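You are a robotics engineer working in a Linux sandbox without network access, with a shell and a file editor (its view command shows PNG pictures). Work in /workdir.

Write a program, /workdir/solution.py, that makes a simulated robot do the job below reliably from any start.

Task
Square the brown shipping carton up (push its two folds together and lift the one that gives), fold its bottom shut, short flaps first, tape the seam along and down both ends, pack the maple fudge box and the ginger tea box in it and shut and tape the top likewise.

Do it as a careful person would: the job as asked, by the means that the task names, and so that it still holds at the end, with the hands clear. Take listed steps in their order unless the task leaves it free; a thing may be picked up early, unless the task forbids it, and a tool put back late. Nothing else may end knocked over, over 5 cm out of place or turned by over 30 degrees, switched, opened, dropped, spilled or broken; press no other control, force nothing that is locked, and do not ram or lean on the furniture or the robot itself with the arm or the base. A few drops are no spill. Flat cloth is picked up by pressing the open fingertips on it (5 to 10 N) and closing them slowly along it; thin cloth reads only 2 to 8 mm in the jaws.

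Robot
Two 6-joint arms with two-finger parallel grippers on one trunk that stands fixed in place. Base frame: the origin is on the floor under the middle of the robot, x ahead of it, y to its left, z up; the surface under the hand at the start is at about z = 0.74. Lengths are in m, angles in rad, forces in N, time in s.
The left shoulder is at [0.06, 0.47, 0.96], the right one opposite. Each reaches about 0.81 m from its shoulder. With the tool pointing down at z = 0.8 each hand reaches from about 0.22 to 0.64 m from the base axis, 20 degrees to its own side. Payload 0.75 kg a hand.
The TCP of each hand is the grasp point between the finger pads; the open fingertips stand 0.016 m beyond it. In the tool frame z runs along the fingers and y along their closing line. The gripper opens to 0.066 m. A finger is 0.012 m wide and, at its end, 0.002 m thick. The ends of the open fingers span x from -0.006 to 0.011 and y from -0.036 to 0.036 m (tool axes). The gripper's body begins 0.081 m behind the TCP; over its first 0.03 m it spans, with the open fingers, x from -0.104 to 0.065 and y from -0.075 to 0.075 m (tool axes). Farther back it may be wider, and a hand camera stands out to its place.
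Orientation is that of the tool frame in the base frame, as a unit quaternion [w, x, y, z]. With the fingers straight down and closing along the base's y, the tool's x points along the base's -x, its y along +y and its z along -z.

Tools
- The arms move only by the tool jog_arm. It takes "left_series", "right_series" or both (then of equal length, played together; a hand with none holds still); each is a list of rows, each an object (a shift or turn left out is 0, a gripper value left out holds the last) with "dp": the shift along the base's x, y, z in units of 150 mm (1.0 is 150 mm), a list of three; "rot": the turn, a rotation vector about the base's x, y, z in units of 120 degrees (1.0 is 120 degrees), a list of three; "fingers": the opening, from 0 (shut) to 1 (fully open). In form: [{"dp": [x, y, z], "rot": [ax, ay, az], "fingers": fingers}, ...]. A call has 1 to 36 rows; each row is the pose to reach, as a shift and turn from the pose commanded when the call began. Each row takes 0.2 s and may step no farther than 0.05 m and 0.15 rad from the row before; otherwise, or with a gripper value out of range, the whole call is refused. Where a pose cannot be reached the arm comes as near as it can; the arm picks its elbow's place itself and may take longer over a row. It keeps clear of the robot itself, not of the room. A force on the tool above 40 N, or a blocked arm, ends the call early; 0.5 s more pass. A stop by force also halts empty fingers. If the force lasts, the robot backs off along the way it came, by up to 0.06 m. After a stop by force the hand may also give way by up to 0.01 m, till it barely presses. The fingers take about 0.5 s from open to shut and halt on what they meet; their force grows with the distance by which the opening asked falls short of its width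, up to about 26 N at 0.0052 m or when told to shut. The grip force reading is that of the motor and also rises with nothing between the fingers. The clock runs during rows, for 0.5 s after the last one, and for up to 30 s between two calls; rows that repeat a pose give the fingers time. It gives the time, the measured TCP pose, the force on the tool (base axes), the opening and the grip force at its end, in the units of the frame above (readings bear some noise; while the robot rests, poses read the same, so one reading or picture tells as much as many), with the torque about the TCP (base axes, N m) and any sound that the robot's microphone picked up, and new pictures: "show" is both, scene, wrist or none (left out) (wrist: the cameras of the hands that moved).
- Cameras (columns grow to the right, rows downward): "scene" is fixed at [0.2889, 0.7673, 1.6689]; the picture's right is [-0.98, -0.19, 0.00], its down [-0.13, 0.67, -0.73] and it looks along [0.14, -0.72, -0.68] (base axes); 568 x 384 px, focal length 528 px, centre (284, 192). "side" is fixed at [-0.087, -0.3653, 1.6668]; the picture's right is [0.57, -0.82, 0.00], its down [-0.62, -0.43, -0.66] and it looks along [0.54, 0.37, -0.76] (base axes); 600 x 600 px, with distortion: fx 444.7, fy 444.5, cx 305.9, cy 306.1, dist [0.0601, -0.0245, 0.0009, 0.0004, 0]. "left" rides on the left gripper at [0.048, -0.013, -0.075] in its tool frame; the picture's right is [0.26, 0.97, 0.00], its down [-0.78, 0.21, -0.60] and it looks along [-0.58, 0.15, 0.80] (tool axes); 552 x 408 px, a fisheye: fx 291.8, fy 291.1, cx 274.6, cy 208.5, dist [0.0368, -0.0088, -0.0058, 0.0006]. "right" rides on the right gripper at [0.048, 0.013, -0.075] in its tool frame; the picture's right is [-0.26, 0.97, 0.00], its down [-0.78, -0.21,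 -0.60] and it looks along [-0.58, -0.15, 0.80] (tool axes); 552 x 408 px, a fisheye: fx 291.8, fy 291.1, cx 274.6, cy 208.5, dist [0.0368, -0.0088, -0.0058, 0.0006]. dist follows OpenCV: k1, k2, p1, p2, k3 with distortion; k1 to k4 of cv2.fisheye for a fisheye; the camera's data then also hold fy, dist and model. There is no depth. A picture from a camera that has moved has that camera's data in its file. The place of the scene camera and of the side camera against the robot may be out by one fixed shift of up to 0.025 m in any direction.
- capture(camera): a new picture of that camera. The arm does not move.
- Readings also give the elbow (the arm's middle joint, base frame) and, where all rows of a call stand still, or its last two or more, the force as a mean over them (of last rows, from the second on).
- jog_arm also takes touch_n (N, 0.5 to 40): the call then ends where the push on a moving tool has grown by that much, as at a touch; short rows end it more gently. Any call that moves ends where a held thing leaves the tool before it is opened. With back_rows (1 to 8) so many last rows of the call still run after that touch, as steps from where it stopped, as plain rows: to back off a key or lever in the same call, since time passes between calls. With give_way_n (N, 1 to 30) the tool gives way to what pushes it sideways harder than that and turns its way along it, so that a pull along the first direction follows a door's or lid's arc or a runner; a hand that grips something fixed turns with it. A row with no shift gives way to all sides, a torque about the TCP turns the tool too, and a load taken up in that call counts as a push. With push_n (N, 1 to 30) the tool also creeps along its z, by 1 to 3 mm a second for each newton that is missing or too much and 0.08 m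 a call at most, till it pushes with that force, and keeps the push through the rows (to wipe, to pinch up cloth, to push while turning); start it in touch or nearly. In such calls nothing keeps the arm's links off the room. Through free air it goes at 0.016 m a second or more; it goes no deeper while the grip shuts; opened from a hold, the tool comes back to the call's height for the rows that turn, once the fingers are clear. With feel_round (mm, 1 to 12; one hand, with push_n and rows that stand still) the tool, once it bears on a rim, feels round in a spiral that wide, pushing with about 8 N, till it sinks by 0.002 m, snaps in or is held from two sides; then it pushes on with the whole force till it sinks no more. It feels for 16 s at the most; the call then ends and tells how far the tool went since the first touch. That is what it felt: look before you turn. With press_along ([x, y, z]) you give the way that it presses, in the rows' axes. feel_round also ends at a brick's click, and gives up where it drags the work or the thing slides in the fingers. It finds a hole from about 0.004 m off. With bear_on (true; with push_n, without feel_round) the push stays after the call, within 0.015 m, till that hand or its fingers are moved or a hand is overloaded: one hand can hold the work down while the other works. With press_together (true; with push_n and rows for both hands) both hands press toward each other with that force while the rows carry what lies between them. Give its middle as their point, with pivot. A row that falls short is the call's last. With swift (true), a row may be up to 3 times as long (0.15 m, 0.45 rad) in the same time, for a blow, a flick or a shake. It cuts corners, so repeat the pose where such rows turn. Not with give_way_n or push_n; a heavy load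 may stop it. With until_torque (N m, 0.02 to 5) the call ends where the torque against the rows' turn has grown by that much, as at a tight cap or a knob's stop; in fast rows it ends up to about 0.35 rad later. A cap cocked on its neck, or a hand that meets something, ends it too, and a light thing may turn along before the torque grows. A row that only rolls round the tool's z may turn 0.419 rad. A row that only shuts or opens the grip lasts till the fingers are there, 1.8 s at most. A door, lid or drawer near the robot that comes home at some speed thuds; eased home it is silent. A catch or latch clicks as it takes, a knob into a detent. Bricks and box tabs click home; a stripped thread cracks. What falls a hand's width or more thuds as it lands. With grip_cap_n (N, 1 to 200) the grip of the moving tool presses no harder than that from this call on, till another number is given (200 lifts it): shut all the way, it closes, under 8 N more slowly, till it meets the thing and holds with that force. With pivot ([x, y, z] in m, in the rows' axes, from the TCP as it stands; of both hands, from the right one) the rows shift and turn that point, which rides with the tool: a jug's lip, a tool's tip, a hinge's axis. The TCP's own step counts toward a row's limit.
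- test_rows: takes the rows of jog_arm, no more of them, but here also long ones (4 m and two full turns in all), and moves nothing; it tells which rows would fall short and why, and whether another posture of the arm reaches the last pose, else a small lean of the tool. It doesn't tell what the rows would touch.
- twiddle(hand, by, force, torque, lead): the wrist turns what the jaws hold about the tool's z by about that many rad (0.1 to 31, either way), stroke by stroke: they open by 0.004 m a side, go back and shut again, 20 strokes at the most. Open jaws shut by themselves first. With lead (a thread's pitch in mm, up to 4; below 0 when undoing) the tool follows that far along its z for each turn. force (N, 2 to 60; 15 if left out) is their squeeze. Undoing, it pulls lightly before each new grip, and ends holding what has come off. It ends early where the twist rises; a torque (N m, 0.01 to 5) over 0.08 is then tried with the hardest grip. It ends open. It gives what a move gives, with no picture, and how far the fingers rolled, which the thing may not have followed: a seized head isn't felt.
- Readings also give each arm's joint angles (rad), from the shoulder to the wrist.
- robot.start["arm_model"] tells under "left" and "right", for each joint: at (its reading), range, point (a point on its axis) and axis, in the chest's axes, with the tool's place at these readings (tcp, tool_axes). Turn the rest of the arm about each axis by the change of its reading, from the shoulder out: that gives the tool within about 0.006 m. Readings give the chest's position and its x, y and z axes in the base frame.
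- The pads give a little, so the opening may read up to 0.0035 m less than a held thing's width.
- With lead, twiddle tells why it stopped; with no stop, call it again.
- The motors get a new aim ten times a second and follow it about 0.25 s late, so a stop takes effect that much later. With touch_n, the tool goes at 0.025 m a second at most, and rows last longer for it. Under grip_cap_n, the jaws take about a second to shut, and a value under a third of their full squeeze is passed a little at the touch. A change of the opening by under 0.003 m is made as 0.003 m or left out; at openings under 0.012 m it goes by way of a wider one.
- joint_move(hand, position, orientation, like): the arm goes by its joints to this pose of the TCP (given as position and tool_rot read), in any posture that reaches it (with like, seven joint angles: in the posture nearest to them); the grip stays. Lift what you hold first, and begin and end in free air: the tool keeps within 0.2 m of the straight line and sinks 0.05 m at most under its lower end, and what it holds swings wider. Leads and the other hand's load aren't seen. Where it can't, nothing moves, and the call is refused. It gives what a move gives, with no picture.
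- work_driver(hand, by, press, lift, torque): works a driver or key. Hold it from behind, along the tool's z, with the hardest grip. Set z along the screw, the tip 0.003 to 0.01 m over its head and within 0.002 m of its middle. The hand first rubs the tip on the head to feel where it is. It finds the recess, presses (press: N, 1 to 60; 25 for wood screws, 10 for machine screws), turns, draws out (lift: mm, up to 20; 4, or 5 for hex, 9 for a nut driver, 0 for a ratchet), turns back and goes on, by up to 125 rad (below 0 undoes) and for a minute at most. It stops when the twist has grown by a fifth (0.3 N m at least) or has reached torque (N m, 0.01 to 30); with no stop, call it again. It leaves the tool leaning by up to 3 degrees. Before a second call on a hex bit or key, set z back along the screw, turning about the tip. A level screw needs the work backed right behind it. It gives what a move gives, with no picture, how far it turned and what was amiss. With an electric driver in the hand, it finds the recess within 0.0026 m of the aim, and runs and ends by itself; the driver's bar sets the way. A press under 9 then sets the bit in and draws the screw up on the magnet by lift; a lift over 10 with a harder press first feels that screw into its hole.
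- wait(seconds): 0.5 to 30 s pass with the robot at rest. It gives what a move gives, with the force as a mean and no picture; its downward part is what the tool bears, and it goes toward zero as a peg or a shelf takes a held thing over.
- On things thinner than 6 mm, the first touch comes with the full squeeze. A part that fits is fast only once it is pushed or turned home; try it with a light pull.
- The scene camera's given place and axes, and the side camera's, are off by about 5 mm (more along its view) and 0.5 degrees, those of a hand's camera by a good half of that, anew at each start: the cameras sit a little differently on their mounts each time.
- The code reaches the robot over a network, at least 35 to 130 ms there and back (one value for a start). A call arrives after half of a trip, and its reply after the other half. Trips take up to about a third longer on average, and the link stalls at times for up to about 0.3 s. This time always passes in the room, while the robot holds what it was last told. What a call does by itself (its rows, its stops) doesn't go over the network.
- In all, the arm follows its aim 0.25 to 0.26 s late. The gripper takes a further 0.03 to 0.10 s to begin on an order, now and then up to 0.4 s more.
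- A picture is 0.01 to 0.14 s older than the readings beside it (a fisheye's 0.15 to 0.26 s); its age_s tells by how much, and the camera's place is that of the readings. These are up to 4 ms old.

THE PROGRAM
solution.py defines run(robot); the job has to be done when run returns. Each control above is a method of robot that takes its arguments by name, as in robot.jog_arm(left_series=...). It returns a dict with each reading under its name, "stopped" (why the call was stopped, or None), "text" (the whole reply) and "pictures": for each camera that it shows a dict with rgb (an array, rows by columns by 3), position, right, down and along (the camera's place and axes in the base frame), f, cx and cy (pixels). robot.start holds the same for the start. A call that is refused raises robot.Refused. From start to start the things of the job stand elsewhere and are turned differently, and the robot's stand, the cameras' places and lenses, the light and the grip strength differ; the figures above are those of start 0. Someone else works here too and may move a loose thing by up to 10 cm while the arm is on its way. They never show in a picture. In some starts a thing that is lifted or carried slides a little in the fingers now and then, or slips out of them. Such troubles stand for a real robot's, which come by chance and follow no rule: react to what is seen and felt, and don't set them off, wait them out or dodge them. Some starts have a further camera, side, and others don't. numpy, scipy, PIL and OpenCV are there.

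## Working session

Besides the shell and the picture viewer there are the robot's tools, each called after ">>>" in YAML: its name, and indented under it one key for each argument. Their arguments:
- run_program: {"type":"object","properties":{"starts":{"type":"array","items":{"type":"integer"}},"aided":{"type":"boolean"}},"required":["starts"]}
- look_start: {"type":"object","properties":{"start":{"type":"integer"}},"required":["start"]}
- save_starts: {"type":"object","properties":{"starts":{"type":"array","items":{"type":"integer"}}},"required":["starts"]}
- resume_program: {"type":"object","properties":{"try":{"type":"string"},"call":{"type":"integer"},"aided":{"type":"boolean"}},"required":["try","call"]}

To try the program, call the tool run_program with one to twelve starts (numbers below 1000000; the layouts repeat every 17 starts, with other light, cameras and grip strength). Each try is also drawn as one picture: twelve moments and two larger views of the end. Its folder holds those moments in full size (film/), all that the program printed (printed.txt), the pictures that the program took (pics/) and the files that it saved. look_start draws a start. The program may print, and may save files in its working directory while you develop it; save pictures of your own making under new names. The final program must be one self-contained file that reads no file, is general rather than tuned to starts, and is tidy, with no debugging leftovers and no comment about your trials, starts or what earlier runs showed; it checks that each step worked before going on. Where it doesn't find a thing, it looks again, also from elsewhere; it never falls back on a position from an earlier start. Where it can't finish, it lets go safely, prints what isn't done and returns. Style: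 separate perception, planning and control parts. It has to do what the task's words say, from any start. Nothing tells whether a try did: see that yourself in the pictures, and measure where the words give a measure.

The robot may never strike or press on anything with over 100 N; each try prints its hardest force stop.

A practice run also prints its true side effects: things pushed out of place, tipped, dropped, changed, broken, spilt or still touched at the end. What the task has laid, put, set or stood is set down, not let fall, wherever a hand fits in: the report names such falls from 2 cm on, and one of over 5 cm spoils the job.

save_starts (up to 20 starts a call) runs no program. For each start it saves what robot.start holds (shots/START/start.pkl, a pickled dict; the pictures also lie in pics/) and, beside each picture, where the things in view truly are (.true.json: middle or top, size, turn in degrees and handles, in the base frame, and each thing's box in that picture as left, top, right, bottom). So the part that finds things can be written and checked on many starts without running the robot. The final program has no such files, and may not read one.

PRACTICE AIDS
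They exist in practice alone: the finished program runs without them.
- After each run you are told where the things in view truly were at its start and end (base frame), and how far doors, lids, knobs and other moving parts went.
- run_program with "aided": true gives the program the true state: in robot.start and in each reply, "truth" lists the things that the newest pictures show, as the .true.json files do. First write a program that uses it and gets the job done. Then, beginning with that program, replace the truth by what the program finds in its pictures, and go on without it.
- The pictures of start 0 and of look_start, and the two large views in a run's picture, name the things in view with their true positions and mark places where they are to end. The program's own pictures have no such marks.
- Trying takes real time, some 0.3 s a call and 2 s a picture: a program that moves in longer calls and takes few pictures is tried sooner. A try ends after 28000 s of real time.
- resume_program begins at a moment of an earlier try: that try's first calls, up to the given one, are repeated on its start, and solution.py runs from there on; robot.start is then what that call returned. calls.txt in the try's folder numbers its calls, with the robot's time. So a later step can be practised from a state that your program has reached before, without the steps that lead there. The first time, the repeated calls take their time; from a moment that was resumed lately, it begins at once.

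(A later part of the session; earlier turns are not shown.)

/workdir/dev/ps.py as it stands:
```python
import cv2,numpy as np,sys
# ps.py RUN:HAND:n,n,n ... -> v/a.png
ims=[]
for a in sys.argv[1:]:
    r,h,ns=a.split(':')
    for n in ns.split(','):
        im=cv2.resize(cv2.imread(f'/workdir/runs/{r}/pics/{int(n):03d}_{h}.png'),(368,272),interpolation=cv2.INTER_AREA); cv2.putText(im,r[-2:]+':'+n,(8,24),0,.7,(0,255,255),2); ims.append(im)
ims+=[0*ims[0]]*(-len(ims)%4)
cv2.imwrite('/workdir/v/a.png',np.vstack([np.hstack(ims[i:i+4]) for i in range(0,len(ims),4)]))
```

```bash
cd /workdir; cat src/d_plan.py
```

```text
# =====================================================================================
# Planning: each plan is a dict of legs, in the order in which they are followed
# =====================================================================================

Leg = namedtuple('Leg', 'left right step turn settle', defaults=((), (), 0.026, 0.1, 0))

WORK = Place(0.42, -0.07, 0)                 # the middle of the space that both hands reach well


def tip_at(point, R, grip=None, load=None, x=TIP[0], y=0.0):
    """The pose that puts a point of the fingers' ends on `point`."""
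    return Way(point - R @ vec(x, y, TIP[2]), R, grip, load)


def carried(way, start, goal, t=1.0):
    """The pose of a hand that has gone along with a thing a share t of the way between two places."""
    place = start.toward(goal, t)
    return way._replace(p=place.world(start.local(way.p)), R=place.R @ start.R.T @ way.R)


def carrying(way, start, goal):
    return [carried(way, start, goal, t) for t in np.linspace(0, 1, 7)]


def facing(place, yaw):
    """The same place of a thing that looks alike after half a turn, with its yaw nearest to this one."""
    return place._replace(yaw=yaw + wrap(place.yaw - yaw, 180))


def raised(hand, way):
    """The pose lifted above everything on the table."""
    wrist = way.backed(HAND).p - SHOULDER[hand]
    lifted = np.r_[wrist[:2] * min(1, 0.51 / norm(wrist[:2])), max(wrist[2], 0.27)]
    return way.shifted(lifted - wrist).loaded()


def within_reach(hand, way):
    """The pose with the wrist leant toward the shoulder as far as it takes to reach it."""
    axis = unit(np.cross(way.p - SHOULDER[hand], Z))
    leant = [way.turned(way.p, axis, lean) for lean in range(0, 46, 3)]
    return next((way for way in leant if reach(hand, way) < 0.58), leant[-1])


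def viewpoint(hand, target, swing, radius, height, roll=0):
    """A pose that shows the target between the open fingers; the wrist is placed about the shoulder."""
    wrist = np.r_[(SHOULDER[hand] + radius * heading(swing))[:2], height]
    sight = unit(target - wrist)
    R = frame(sight, np.cross(heading(swing + 90), sight)) @ rot_z(rad(roll)) @ rot_y(rad(15))
    way = Way(wrist + HAND * R[:, 2], R, 1, ZERO)
    if inverse(hand, way)[4] > Q_MAX[4] - 0.15 and radius > 0.25:
        return viewpoint(hand, target, swing, radius - 0.02, height, roll)
    return way


def side_view(hand, target, variant=0):
    swing, radius, height = ((12, 0.33, 1.29), (20, 0.45, 1.25), (35, 0.28, 1.33))[variant]
    return viewpoint(hand, target, swing if hand == 'right' else -swing - 18, radius + 0.04 * (hand == 'left'), height)


def top_view(hand, target, variant=0):
    to_target = (target - SHOULDER[hand])[:2]
    swing, back, roll = ((0, 0, 0), (10, 0.08, 45), (-10, 0.08, -45))[variant]
    return viewpoint(hand, target, azimuth(to_target) + swing, np.clip(norm(to_target), 0.33, 0.5) - back, 1.25, roll)


def lid_view(carton, height):
    return viewpoint('right', carton.at(0.02, 0, height + LID), 33, 0.42, height + 1.16)


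def end_views(carton, height):
    """Poses from which the left hand sees the near end wall and the right hand the far one."""
    return dict(left=viewpoint('left', carton.at(-END, 0, height), -76, 0.4, height + 1.1),
                right=viewpoint('right', carton.at(END, 0, height), 18, 0.55, 1.15, 170))


def calibration_views(hand, target):
    swing = azimuth(target - SHOULDER[hand])
    wrists = (0, 0.5, 1.23, 0), (-20, 0.42, 1.22, 80), (0, 0.33, 1.33, 150), (0, 0.25, 1.18, 0), (20, 0.42, 1.22, -80)
    return [viewpoint(hand, target, swing + aside, *rest) for aside, *rest in wrists]


def plan_stroke(hand, touch, load, shift):
    """Bring the fingertips against a thing, which bears on them with the load, and move on with it."""
    def leg(*ways, **pace):
        return Leg(**{hand: [within_reach(hand, way) for way in ways]}, **pace)

    end = touch.shifted(shift)
    return dict(hover=leg(touch.shifted(0.04 * unit(load) + 0.03 * Z), settle=1),
                push=leg(touch.shifted(0.015 * unit(load)), touch, touch.loaded(load), end.loaded(load), step=0.008),
                leave=leg(end, end.opened(1), end.opened(1).backed(0.06), step=0.015))


def tray_half_width(tray):
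    """How far the tray extends from its middle along the base's y."""
    return abs(tray.R[1]) @ TRAY.blocks[0].half


def plan_tray_slide(tray, goal):
    """Pinch the rim where the line of travel leaves the tray on its left, and slide it over the table."""
    line = unit((goal.p - tray.p) * np.sign(goal.y - tray.y) + 0.05 * Y)

    def on_rim(out, distance):
        along = np.cross(Z, out)
        aside = np.clip(distance * (line @ along) / max(line @ out, 0.1), -0.06, 0.06)
        point = tray.p + distance * out + aside * along + 0.004 * Z
        way = tip_at(point, frame(between(80, -out, -Z), along), 0.4, ZERO)
        return line @ out - 40 * max(0, reach('left', way) - 0.57), way

    sides = (tray.u, 0.103), (-tray.u, 0.103), (tray.v, 0.133), (-tray.v, 0.133)
    pinch = max((on_rim(*side) for side in sides), key=lambda option: option[0])[1]
    slide = carrying(pinch.opened(0).shifted(0.003 * Z), tray, goal)
    return dict(hover=Leg([pinch.shifted(0.07 * Z).opened(1)], settle=1),
                touch=Leg([pinch, pinch.loaded(2.5 * Z)], step=0.012),
                pinch=Leg([pinch] * 2 + [pinch.opened(0)] * 4),
                slide=Leg(slide, step=0.01),
                leave=Leg([slide[-1].opened(0.4)] * 3 + [slide[-1].opened(0.4).shifted(0.1 * Z)], step=0.015))


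def plan_drag(flat, goal):
    """Press on the flat carton and slide it; it takes both hands to turn it."""
    def press(hand, x, y, pitch):
        inward = heading(-100 if hand == 'left' else 90)
        R = frame(between(pitch, inward, -Z), inward)
        return [tip_at(flat.toward(goal, t).at(x, y, 0.011), R, 0.3, ZERO, x=0) for t in np.linspace(0, 1, 7)]

    paths = dict(left=press('left', -0.15, np.clip(0.4 - flat.at(-0.15, 0)[0], -0.04, 0.04), 68),
                 right=press('right', 0.06, 0.02, 75))
    if max(reach('left', way) for way in paths['left']) > 0.59:
        goal = goal._replace(yaw=flat.yaw, y=goal.y + 0.02)
        paths = dict(right=press('right', *0.08 * unit(flat.local(goal.p))[:2], 70))

    def leg(stage, **pace):
        return Leg(**{hand: stage(path) for hand, path in paths.items()}, **pace)

    return dict(hover=leg(lambda path: [path[0].shifted(0.06 * Z).opened(1)], settle=1),
                press=leg(lambda path: [path[0], path[0].loaded(4 * Z)], step=0.008),
                slide=leg(lambda path: [way.loaded(4 * Z + 2.5 * unit(path[0].p - path[-1].p)) for way in path],
                          step=0.008, turn=0.04),
                leave=leg(lambda path: [path[-1], path[-1].shifted(0.06 * Z)], step=0.015))


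def plan_square(flat):
    """The left hand backs one fold while the right pushes the other, lifts it and bends it past square."""
    u = flat.u
    left_fold, hinge = flat.at(-0.185, 0), flat.at(0.035, 0, BOARD)

    def left(push, z, bearing=0):
        R = frame(between(44, u, -Z), -flat.v)
        return tip_at(left_fold + push * u + z * Z, R, 0, bearing * Z, y=0.0025 * np.sign(R[2, 1]))

    def right(angle, radius, push=0.0, bearing=0):
        R = frame(between(50, -u, -Z), -flat.v)
        point = hinge + radius * between(angle, u, Z) - push * u
        return tip_at(point, R, 0.15, bearing * Z, y=0.0075 * np.sign(R[2, 1]))

    def lift(*stages):
        return Leg([left(push / 5, 0.001, 1) for _, push in stages],
                   [right(angle, 0.15 - angle * 7e-5, push) for angle, push in stages], step=0.005)

    return dict(hover=Leg([left(-0.015, 0.05)], [right(18, 0.173)]),
                lower=Leg([left(-0.012, 0.012)], [right(6, 0.163)], step=0.012, settle=2),
                touch=Leg([left(-0.012, 0.001, 1.5), left(0, 0.001, 1.5)],
                          [right(1.6, 0.162, 0, 1.5), right(1.9, 0.15, 0.004, 1.5)], step=0.003),
                push=lift((3, 0.03), (5, 0.045), (10, 0.045), (20, 0.036)),
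                lift=lift((33, 0.02), (45, 0.02), (58, 0.012), (70, 0.012), (86, 0.01), (98, 0.01)),
                ease=Leg([left(-0.015, 0.004)], [right(108, 0.141, 0.006)], step=0.004),
                clear=Leg([left(-0.05, 0.02), left(-0.16, 0.15)], step=0.015),
                bend=Leg(right=[right(angle, 0.146, 0.003) for angle in (118, 128) + (136,) * 40], step=0.006),
                leave=Leg(right=[right(*stage) for stage in ((125, 0.149), (110, 0.15), (95, 0.152), (80, 0.158),
                                                             (70, 0.2))], step=0.008))


def plan_stand(flat, angle, goal):
    """Pinch the upper bottom flap, tip the tube up clear of the table and stand it on its top flaps."""
    tube, shear = flat.moved(END - 0.185, 0), 2 * SIDE * np.cos(rad(angle))
    middle = tube.at(shear / 2, 0, SIDE + BOARD / 2)
    grasp = Way(tube.at(shear + 0.05, -SIDE_RIM - 0.06, 2 * SIDE * np.sin(rad(angle)) + BOARD / 2),
                frame(between(20, tube.v, -tube.u), tube.u), 0)
    slanted = grasp.turned(grasp.p, -tube.u, 15).opened(0.7)

    def tipped(t, clearance):
        rise = (SIDE + BOARD / 2) * (np.cos(rad(90 * t)) - 1) + ON_FLAPS * np.sin(rad(90 * t)) + clearance
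        return carried(grasp.turned(middle, -tube.u, 90 * t).shifted(rise * Z), tube, goal, t)

    return dict(hover=Leg(right=[slanted.backed(0.06)], settle=2),
                pinch=Leg(right=[slanted] + [slanted.opened(0)] * 4, step=0.01),
                tip=Leg(right=[tipped(t, min(0.02, 0.04 * t)) for t in np.linspace(1 / 6, 1, 9)], step=0.01),
                land=Leg(right=[tipped(1, 0.02)] * 2 + [tipped(1, -0.002)], step=0.006),
                leave=Leg(right=[tipped(1, z).opened(0.5) for z in (0, 0, 0, 0.055)], step=0.015))


def flap_push(carton, height, wall, angle, radius, aside, torque, R, grip=0, finger=0.0):
    """A fingertip on the outer face of a flap at that angle, bearing the crease's torque."""
    out, distance, rim, _ = WALLS[wall]
    out = carton.R @ out
    normal = between(angle - 90, Z, -out)
    point = carton.at(0, 0, height + rim) + distance * out + radius * between(angle, Z, -out) + 0.002 * normal
    corner = np.tanh(5 * normal @ R)
    return tip_at(point + aside, R, grip, normal * torque / radius,
                  x=TIP[0] - 0.005 * corner[0], y=finger - 0.002 * corner[1])


def plan_short_flaps(carton, height):
    """Fold both short flaps at once and in one line, as an open tube shears easily.

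    Each hand straddles its flap and pushes with a pad; the open right hand then holds both down."""
    u, v = carton.u, carton.v
    holding = frame(between(75, -u, -Z), -v)
    outer = 0.034 * np.sign(holding[:, 1] @ u)

    def push(wall, angle, creep, *hand):
        torque = np.interp(angle, (0, 15, 90), (0, 0.18, 0.18))
        return flap_push(carton, height, wall, angle, 0.058 + creep * max(angle, 0) / 90, 0.012 * v, torque, *hand)

    def left(angle):
        R = frame(between(45, between(25, u, v), -Z), -between(115, u, v))
        grip = np.interp(angle, (60, 88), (0.7, 0))
        return push(0, angle, -0.017, R, grip, -0.035 * grip * np.sign(R[2, 1]))

    def right(angle):
        return push(1, angle, 0.008, holding, 1, outer)

    hold = tip_at(carton.at(0.0156, 0.018, height + 0.0288), holding, 1, 3.5 * Z - u, y=outer)
    sweep = (-20, 0, 15, 30, 45, 60, 69, 78, 88)
    return dict(hover=Leg([left(-28).shifted(0.05 * Z)], [right(-28).shifted(0.05 * Z)], settle=1),
                lower=Leg([left(-22)], [right(-22)], step=0.015, settle=1),
                fold=Leg([left(a) for a in sweep], [right(a) for a in sweep], step=0.007),
                hold=Leg([left(93)], [hold], step=0.004, settle=1),
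                clear=Leg([left(93).shifted(d).loaded() for d in (0.02 * Z - 0.01 * u, 0.11 * Z - 0.03 * u)],
                          step=0.015),
                leave=Leg(right=[hold.shifted(d).loaded() for d in (0.03 * Z, 0.13 * Z + 0.035 * u)], step=0.015))


def plan_first_long_flap(carton, height, rest, goal):
    """Pinch the end of the long flap that rests at the given angle, fold it, and slide the carton by it."""
    hinge = carton.at(-0.094, -SIDE, height + SIDE_RIM)

    def at(angle, grip=0):
        return Way(hinge + 0.058 * Z, frame(between(25, carton.u, -Z), -Z), grip, ZERO).turned(hinge, -carton.u, angle)

    released = carried(at(45, 0.3), carton, goal)
    return dict(hover=Leg([at(rest, 0.7).backed(0.06)], settle=1),
                pinch=Leg([at(rest, 0.7)] + [at(rest)] * 4, step=0.012),
                fold=Leg([at(angle) for angle in np.linspace(rest, 80, 7)], step=0.007),
                ease=Leg([at(65), at(55)]),
                slide=Leg(carrying(at(55), carton, goal), step=0.01),
                leave=Leg([released.opened(0)] + [released] * 3 + [released.backed(0.06)], step=0.01))


def long_flap_sweep(carton, height, wall, rest, aside, R):
    """The stages of a fingertip that folds a long flap flat and holds it so, to set its crease."""
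    def at(angle):
        return flap_push(carton, height, wall, angle, 0.058, aside, np.interp(angle - rest, (0, 50), (0, 0.5)), R)

    start, back = at(rest - 20), at(35).loaded()
    return dict(hover=[start.shifted(0.05 * Z)], lower=[start],
                fold=[at(angle) for angle in np.linspace(rest, 90, 7)] + [at(90)] * 25,
                leave=[at(65).loaded(), back, back.shifted(0.06 * Z)])


SWEEP_PACE = dict(hover={}, lower=dict(step=0.015, settle=1), fold=dict(step=0.007), leave=dict(step=0.015))


def plan_second_long_flap(carton, height):
    right = long_flap_sweep(carton, height, 3, 0, -0.01 * carton.u, frame(between(50, -carton.u, -Z), -carton.v))
    return {stage: Leg(right=right[stage], **pace) for stage, pace in SWEEP_PACE.items()}


def plan_crease(carton, height, rest):
    """Press both long flaps flat at once, each hand from its own side."""
    left, right = (long_flap_sweep(carton, height, wall, rest, ZERO, frame(between(42, inward, -Z), -carton.u))
                   for wall, inward in ((3, -carton.v), (2, carton.v)))
    return {stage: Leg(left[stage], right[stage], **pace) for stage, pace in SWEEP_PACE.items()}


# The tape gun and the tool that holds it, in the gun's own axes about its middle.
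GUN_WEIGHT, GUN_HALF_WIDTH = 4.5, 0.029
GUN_MASS_CENTRE, ROLLER = vec(0.02, -0.005, 0), vec(0.137, -0.051, 0)
GUN_GRASP = Way(vec(-0.055, -0.017, 0.004), frame(-Z, -X))
CARRIED = 0.06                               # the roller's height over the table on the way to and from the carton


def gun_pose(grasp, roller, travel, lean, force=ZERO, pry=0):
    """The hand's pose for a place of the roller, the handle leaning along the travel.

    The jaws alone cannot press the roller sideways; twisted by `pry` they act as a spring that does."""
    x, y = -between(lean, Z, travel), -between(lean, travel, -Z)
    G = np.c_[x, y, np.cross(x, y)]
    weight = -GUN_WEIGHT * Z
    torque = np.cross(G @ (ROLLER - grasp.p), force) + np.cross(G @ (GUN_MASS_CENTRE - grasp.p), weight)
< truncated lines 293-343 >
...-1].R[:, 0]), 0.8)
    return dict(hover=Leg(right=[ways[0].opened(1).backed(0.06)], settle=2),
                grasp=Leg(right=[ways[0].opened(1)] + ways[:1] * 5, step=0.012),
                move=Leg(right=ways, step=0.012),
                leave=Leg(right=[loose] * 4 + [loose.backed(0.07), above], step=0.015))


def plan_slide_gun(gun, shape, goal):
    """Slide a gun out from the carton's side and on to the goal, and turn it there as far as the wrist goes."""
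    there = goal._replace(yaw=gun.yaw)
    route = gun, gun._replace(y=goal.y), there, there.moved(0, 0, np.clip(wrap(goal.yaw - gun.yaw), -125, 125))
    return plan_by_handle(gun, shape, lambda grip: [way for start, end in zip(route, route[1:])
                                                    for way in carrying(carried(grip, gun, start), start, end)])


def plan_topple_gun(gun, shape):
    """Tip a gun that stands on edge over onto its plate."""
    plate = gun.R @ -shape.blocks[0].R[:, 2]
    pivot, axis = gun.p + 0.024 * plate, np.cross(Z, plate)
    return plan_by_handle(gun, shape, lambda grip: [grip.turned(pivot, axis, angle) for angle in range(0, 56, 11)])


def clearance(way, carton, height):
    """How far the gripper's fingers, rail, cameras and wrist stay off the carton."""
    body = (grid((-0.026, 0.026), (-0.06, 0.06), -0.05) + grid((-0.03, 0.03), np.linspace(-0.075, 0.075, 7), -0.081)
            + grid((-0.104, -0.07, 0.065), (-0.025, 0.025), -0.081) + grid((-0.03, 0.03), (-0.03, 0.03), -0.15))
    return (abs(carton.local(way.p + body @ way.R.T)) - (END, SIDE, height + LID)).max(1).min()


def plan_draw_gun(gun, shape, carton, height):
    """Press on the roll of a gun whose handle cannot be grasped, and draw it away from the carton or nearer."""
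    top = gun.at(0, 0, 0.109) if shape in GUNS_ON_EDGE else gun.at(0.03, 0, 0.053)
    inward = azimuth(SHOULDER['right'] - top)

    def merit(way):
        return (min(clearance(way, carton, height), 0.03) + min(0.565 - reach('right', way), 0)
                - 0.02 * way.R[2, 2] + 0.004 * way.R[:, 0] @ heading(inward))

    sides = [heading(inward + aside) for aside in range(-30, 91, 10)]
    touch = max((tip_at(top, frame(-between(lean, Z, side), side), 0.4, ZERO)
                 for side in sides for lean in range(0, 46, 3)), key=merit)
    return plan_stroke('right', touch, 8 * Z, 0.15 * heading(-95 if gun.y > carton.y - SIDE - 0.15 else inward))


def plan_flip_gun(gun):
    """Raise an upturned gun by its butt until it hangs, turn it round and lay it on its other side."""
    grasp, nose = Way(gun.at(-0.134, 0.017, 0.024), frame(between(50, gun.u, -Z), -Z), 0, ZERO), gun.at(0.15, 0, 0.003)

    def pose(angle, roll):
        way = grasp.turned(nose, gun.v, angle).shifted(np.interp(angle, (55, 70), (0, 0.03)) * Z)
        way = way.turned(way.p, gun.v, -min(angle, 50)).loaded(-np.interp(angle, (0, 10, 55, 70), (0, 2, 2, 4.5)) * Z)
        return way.turned(way.p, way.R[:, 2], roll)

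    arc, laid = range(0, 91, 10), pose(1, 180).opened(0.8)
    return dict(hover=Leg(right=[grasp.opened(1).backed(0.06)], settle=2),
                grasp=Leg(right=[grasp.opened(1)] + [grasp] * 5, step=0.012),
                lift=Leg(right=[pose(angle, 0) for angle in arc], step=0.014),
                turn=Leg(right=[pose(90, 90), pose(90, 180)]),
                lay=Leg(right=[pose(angle, 180) for angle in arc[:0:-1]] + [laid.opened(0)], step=0.012),
                leave=Leg(right=[laid] * 4 + [laid.backed(0.06)], step=0.02))


def plan_fetch_gun(gun, shape, home, carton, height):
    """The next thing to do for a gun that is astray."""
    flipping, toppling = Place(0.43, -0.45, 60), Place(np.clip(home.x, 0.42, 0.48), -0.47, -10)
    goal = {GUN: home, GUN_UPTURNED: flipping}.get(shape, toppling)
    slide = plan_slide_gun(gun, shape, goal)
    if reach('right', handle_grips(gun, shape)[0]) > 0.635 or clearance(slide['grasp'].right[0], carton, height) < 0.01:
        return plan_draw_gun(gun, shape, carton, height)
    if shape is GUN or not gun.near(goal, 0.035, 15):
        return slide
    return plan_flip_gun(gun) if shape is GUN_UPTURNED else plan_topple_gun(gun, shape)


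def plan_close_seam(carton, height):
    """The open left hand wedges both long flaps down at the seam's near end."""
    R = frame(between(50, carton.u, -Z), -Z)

    def press(z, grip, force):
        return tip_at(carton.at(-0.075, 0, height + LID + z), R, grip, force * Z, x=0.005)

    down = press(0.001, 0.45, 13)
    return dict(hover=Leg([press(0.07, 1, 0)], settle=1),
                press=Leg([press(0.045, 1, 0), press(0.02, 1, 8), press(0.008, 0.8, 11), down], step=0.006),
                leave=Leg([down.shifted(d).loaded() for d in (ZERO, 0.04 * Z, 0.04 * Z, 0.05 * Z + 0.2 * carton.v)],
                          step=0.015))


def plan_steady(carton, height):
    """The left hand holds the carton down beside the taped seam."""
    R = frame(between(45, between(20, -carton.v, carton.u), -Z), Z)
    touch = tip_at(carton.at(0.03, 0.04, height + LID), R, 1, ZERO, x=-0.002)
    return dict(hover=Leg([touch.shifted(0.05 * Z + 0.12 * carton.v), touch.shifted(0.05 * Z),
                           touch.shifted(0.015 * Z)], settle=1),
                press=Leg([touch, touch.loaded(10 * Z)], step=0.004),
                leave=Leg([touch, touch.shifted(0.05 * Z), touch.shifted(0.05 * Z + 0.1 * carton.v)]))


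def plan_tape(carton, height, grasp):
    """Roll one strip up the far wall, along the seam toward the robot and down the near wall."""
    d = -carton.u
    wedge = plan_close_seam(carton, height)['press'].left[-1]
    steady = plan_steady(carton, height)['press'].left[-1]

    def roller(x, z, lean, force=ZERO, pry=0):
        return gun_pose(grasp, carton.at(END + 0.002 - x, 0, height + LID + z), d, lean, force, pry)

    def leg(*right, left=(), step=0.004, turn=0.05, settle=0):
        return Leg(left, right, step, turn, settle)

    far, far_pry, near, near_pry = 13, 20, 61, -18
    tail, low, aside = -0.047, CARRIED - height - LID, -0.14 * carton.v
    return dict(
        bring=leg(roller(-0.005, low, 35).shifted(1.2 * aside), roller(-0.03, tail, far).shifted(aside),
                  step=0.026, turn=0.1),
        behind=leg(roller(-0.032, tail, far).shifted(aside / 2), roller(-0.023, tail, far), step=0.015, settle=2),
        far_press=leg(roller(-0.012, tail, far, -3 * d), roller(-0.012, tail, far, -6 * d, far_pry),
                      left=[wedge, wedge.loaded(13 * Z + 3 * d)], step=0.003),
        far_wall=leg(roller(-0.012, -0.007, far, -6 * d, far_pry)),
        far_ease=leg(roller(-0.012, -0.007, far, -2.5 * d), left=[wedge]),
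        far_edge=leg(roller(-0.012, 0.027, far, -1.5 * d), roller(0.016, 0.025, far), roller(0.016, 0.012, far, 6 * Z),
                     roller(0.03, 0.012, 10, 7 * Z)),
        first_half=leg(roller(0.1, 0.012, 3, 7 * Z), step=0.005),
        second_half=leg(roller(0.18, 0.012, 25, 7 * Z), roller(0.21, 0.012, 40, 7 * Z), step=0.008, turn=0.1),
        near_edge=leg(roller(0.222, 0.012, 42, 7 * Z), roller(0.24, 0.012, 45, 6 * Z),
                      roller(0.25, -0.002, 52, Z), roller(0.243, -0.015, near, d), turn=0.1),
        near_press=leg(roller(0.24, -0.015, near, 2 * d), roller(0.24, -0.015, near, 6 * d, near_pry),
                       left=[steady.loaded(10 * Z - 2 * d)]),
        near_wall=leg(roller(0.24, tail, near, 6 * d, near_pry)),
        near_ease=leg(roller(0.243, tail + 0.003, near - 5), left=[steady]),
        tear=leg(roller(0.26, -0.05, 25), roller(0.29, -0.05, 10), roller(0.29, 0.06, 10), step=0.015, turn=0.1),
        leave=leg(roller(0.17, 0.04, 10).shifted(aside), roller(0.08, low, 20).shifted(1.6 * aside), step=0.02))


def plan_abandon_strip(pose, carton, height, grasp):
    """The leg that takes the gun far enough off the carton to tear the tape, from any pose along the strip."""
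    clear = gun_pose(grasp, carton.at(0, -0.2, height + LID + 0.085), -carton.u, 10)
    return Leg(right=[pose.shifted(0.09 * Z).loaded(-GUN_WEIGHT * Z), clear], step=0.015)


def plan_turn_over(carton, goal):
    """Squeeze the long walls between both open hands, lift, roll half a turn and set the carton down."""
    start, top, end = carton.at(0, 0, ON_FLAPS + 0.002), carton.at(0, 0, 0.21), goal.at(0, 0, ON_BOTTOM - 0.002)

    def hand(side, middle, roll, pitch=0, gap=0.0, force=7):
        out = side * carton.v
        R = rot(side * carton.u * rad(pitch)) @ rot(-carton.v * rad(roll)) @ frame(-out, Z)
        return tip_at(middle + (SIDE + BOARD / 2 + gap) * out, R, 1, force * out, x=TIP[0] - pitch / 4000)

    def leg(*stages, **pace):
        return Leg([hand(1, *stage) for stage in stages], [hand(-1, *stage) for stage in stages], **pace)

    return dict(hover=leg((start, 0, 0, 0.04, 0), settle=2),
                squeeze=leg((start, 0, 0, 0, 0), (start, 0), step=0.006),
                lift=leg((start + 0.03 * Z, 0), (top, 0), step=0.01),
                roll=leg((top, 90), (top, 180)),
                lower=leg((end + 0.06 * Z, 180), step=0.01),
                land=leg((end - 0.002 * Z, 180, 20), (end, 180, 20, 0, 0), step=0.005),
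                leave=leg((end, 180, 20, 0.02, 0), (end + 0.18 * Z, 180, 30, 0.04, 0), step=0.02))


def plan_by_flap(hand, path):
    """Pinch an upright flap at the path's first pose, and move the carton by it."""
    def leg(*ways, **pace):
        return Leg(**{hand: ways}, **pace)

    return dict(hover=leg(path[0].opened(0.6).shifted(0.05 * Z), settle=1),
                pinch=leg(path[0].opened(0.6), *path[:1] * 4, step=0.012),
                move=leg(*path, step=0.012),
                leave=leg(*[path[-1].opened(0.5).shifted(z * Z) for z in (0, 0, 0, 0.05)], step=0.012))


def plan_swing(carton, height, goal):
    """Slide the open carton round by the long flap on its right."""
    pinch = Way(carton.at(0, -SIDE, height + 0.12), frame(-Z, -carton.u), 0)
    return plan_by_flap('right', carrying(pinch, carton, goal))


def plan_tilt(carton):
    """Tilt the open carton by the long flap on its left, so that what lies in it slides to the other side."""
    pinch = Way(carton.at(-0.03, SIDE, ON_BOTTOM + 0.118), frame(between(65, carton.u, -Z), -carton.u), 0)
    return plan_by_flap('left', [pinch.turned(carton.at(0, -SIDE), carton.u, angle)
                                 for angle in (0, 15, 30, 45, 45, 45, 30, 15, 0)])


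def plan_push_aside(carton, distance):
    """Push the packed carton to the right, low on its wall, with both fingertips."""
    touch = tip_at(carton.at(0, SIDE + BOARD / 2, 0.04), frame(between(40, -carton.v, -Z), -Z), 1, ZERO, x=-0.001)
    return plan_stroke('left', touch, 2 * carton.v, -distance * carton.v)


def plan_right_box(box, shape):
    """Press a toppled box near the top edge on its own y side, and draw it up over the edge below."""
    _, wide, high = 2 * shape.blocks[0].half
    out, pivot = box.v, box.at(0, wide / 2, 0.003)

    def at(tilt, lean, press=0, pull=0):
        point = pivot + high * between(tilt, Z, out) - 0.011 * between(tilt, out, -Z)
        R = within_reach('left', tip_at(point, frame(-between(lean, Z, out), out))).R
        return tip_at(point, R, 0.7, press * Z - pull * out, x=0)

    free = within_reach('left', at(80, 30).shifted(0.02 * out + 0.015 * Z))
    return dict(hover=Leg([at(0, -8).opened(1).shifted(0.05 * Z)], settle=2),
                press=Leg([at(0, -8), at(0, -8, 6)], step=0.008),
                tip=Leg([at(0, -8, 6, 2.5), at(12, -3, 6, 1), at(25, 8, 5), at(40, 20, 3.5, -1), at(55, 28, 2.5, -1),
                         at(70, 30), free], step=0.002, turn=0.04),
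                leave=Leg([within_reach('left', free.shifted(0.08 * Z))], step=0.015))


def righting_place(box, tray, other):
    """The toppled box's place with its y axis toward the side that has more room."""
    def room(place):
        landing = np.array([place.at(x, 0.085) for x in (-0.06, 0, 0.06)])
        off_other = (abs(other.local(landing))[:, :2] - (0.068, 0.026)).max(1).min()
        inside_rim = (TRAY.blocks[0].half - abs(tray.local(landing)))[:, :2].min()
        return 2 * min(off_other, 0.06) + min(inside_rim, 0)

    return max(box, box.moved(0, 0, 180), key=room)


def free_side(box, shape, carton):
    """The side of the carton (1 or -1) that a box in it leaves free, or 0 if it lies across the middle."""
    corners = shape.blocks[0].half * grid((-1, 1), (-1, 1), 0)
    across = carton.local(box.world(corners))[:, 1]
    return int(across.max() < 0.007) - int(across.min() > -0.007)


def plan_take_box(box, shape):
    """Take a box by its top."""
    box = facing(box, -45)
    grasp = Way(box.at(0, 0, 2 * shape.blocks[0].half[2] + 0.008), frame(-Z, -box.u), 0)
    return dict(hover=Leg([grasp.opened(1).shifted(0.05 * Z)], settle=2),
                lower=Leg([grasp.opened(1)], step=0.012, settle=1),
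                grasp=Leg([grasp] * 7),
                lift=Leg([grasp.shifted(0.015 * Z)] * 2, step=0.008))


def plan_return_box(box, shape, home):
    """Stand a box that has got astray back in its place on the tray."""
    take = plan_take_box(box, shape)
    grasp, stood = take['grasp'].left[0], plan_take_box(home, shape)['grasp'].left[0]
    return dict(take, carry=Leg([grasp.shifted(0.09 * Z)], step=0.024),
                enter=Leg([stood.shifted(0.09 * Z)], settle=1),
                stand=Leg([stood], step=0.008),
                leave=Leg([stood.opened(1)] * 4 + [stood.opened(1).shifted(0.06 * Z)], step=0.015))


def plan_pack(box, shape, carton, side):
    """Stand a box beside a long wall of the carton, the hand leaning away from that wall's flap."""
    take, (_, wide, tall) = plan_take_box(box, shape), 2 * shape.blocks[0].half
    grasp, floor = take['grasp'].left[0], carton.at(0, side * 0.032, 2 * BOARD)
    stood = Way(floor + (tall + 0.004) * Z, frame(-Z, -carton.u), 0)
    stood = stood.turned(floor - side * 0.025 * carton.v, side * carton.u, 10)
    over = stood.turned(stood.p, -carton.v, 20).shifted(0.23 * Z - 0.01 * carton.u)
    released = stood.shifted(0.002 * Z).opened((wide + 0.008) / OPENING)
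    return dict(take, carry=Leg([grasp.shifted(0.09 * Z), within_reach('left', grasp.shifted(0.225 * Z)), over],
                                step=0.024),
                enter=Leg([stood.turned(stood.p, -carton.v, 12).shifted(0.1 * Z)], step=0.018, settle=1),
                stand=Leg([stood.shifted(0.002 * Z)], step=0.008),
                leave=Leg([released] * 4 + [within_reach('left', released.shifted(0.135 * Z))], step=0.015))


def plan_put_back(plan, pose):
    """The leg that takes a box from this pose back to where the plan found it."""
    grasp = plan['grasp'].left[0]
    above = within_reach('left', grasp.shifted(0.225 * Z))
    clear = within_reach('left', pose.shifted((above.p - pose.p) * Z))
    return Leg([clear, above, grasp.shifted(0.09 * Z), grasp], step=0.012)
```

```bash
cd /workdir; python3 dev/ps.py 081_start62:left:133,147,156,165,179,193,206,209 081_start57:left:141,164,180,189 2>&1 | tail -3; ls runs/081_start62/pics | sed -n 95,135p | tr '\n' ' '
```

```text
    im=cv2.resize(cv2.imread(f'/workdir/runs/{r}/pics/{int(n):03d}_{h}.png'),(368,272),interpolation=cv2.INTER_AREA); cv2.putText(im,r[-2:]+':'+n,(8,24),0,.7,(0,255,255),2); ims.append(im)
cv2.error: OpenCV(4.12.0) /io/opencv/modules/imgproc/src/resize.cpp:4208: error: (-215:Assertion failed) !ssize.empty() in function 'resize'

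182_left.json 182_left.png 185_left.json 185_left.png 188_left.json 188_left.png 191_left.json 191_left.png 197_left.json 197_left.png 200_scene.json 200_scene.png 206_left.json 206_left.png 209_left.json 209_left.png 213_left.json 213_left.png 216_left.json 216_left.png 221_left.json 221_left.png 226_left.json 226_left.png 229_left.json 229_left.png 232_left.json 232_left.png 235_left.json 235_left.png 241_scene.json 241_scene.png 247_left.json 247_left.png 250_left.json 250_left.png 254_left.json 254_left.png 257_left.json 257_left.png 258_scene.json 
```

```bash
cd /workdir; ls runs/081_start62/pics/*left.png | xargs -n1 basename | sed 's/_left.png//' | tr '\n' ' '; echo;  ls runs/081_start57/pics/*left.png | xargs -n1 basename | sed 's/_left.png//' | tr '\n' ' '; grep -n "capture" runs/081_start62/calls.txt | tail -30 | cut -c1-60 | tr '\n' ';'
```

```text
000 011 015 041 044 048 051 055 058 079 083 089 102 105 108 112 115 118 122 125 128 131 134 137 140 146 156 159 162 165 171 182 185 188 191 197 206 209 213 216 221 226 229 232 235 247 250 254 257 263 266 269 272 279 
000 011 015 041 045 048 052 055 059 080 084 090 102 105 108 112 115 118 122 125 128 131 134 137 140 145 155 158 161 164 170 181 184 187 190 197 207 210 214 217 222 235 239 242 245 250 258 261 264 268 274 278 281 285 288 292 139:139 196.1 s capture;142:142 198.6 s capture;147:147 205.5 s capture;156:156 228.0 s capture;159:159 230.7 s capture;162:162 233.7 s capture;165:165 236.3 s capture;170:170 243.1 s capture;173:173 247.3 s capture;179:179 255.6 s capture;182:182 258.4 s capture;185:185 261.4 s capture;188:188 263.9 s capture;193:193 271.8 s capture;197:197 277.2 s capture;200:200 279.9 s capture;203:203 282.9 s capture;206:206 285.4 s capture;211:211 295.1 s capture;217:217 304.7 s capture;220:220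 308.0 s capture;223:223 311.1 s capture;226:226 313.9 s capture;227:227 315.5 s capture;232:232 321.9 s capture;235:235 325.1 s capture;238:238 328.1 s capture;241:241 330.6 s capture;247:247 339.4 s capture;249:249 341.4 s capture;
```

```bash
cd /workdir; python3 dev/ps.py 081_start62:left:146,165,171,188,197,206,221,235 081_start57:left:145,164,187,210
```

```text
(no output)
```

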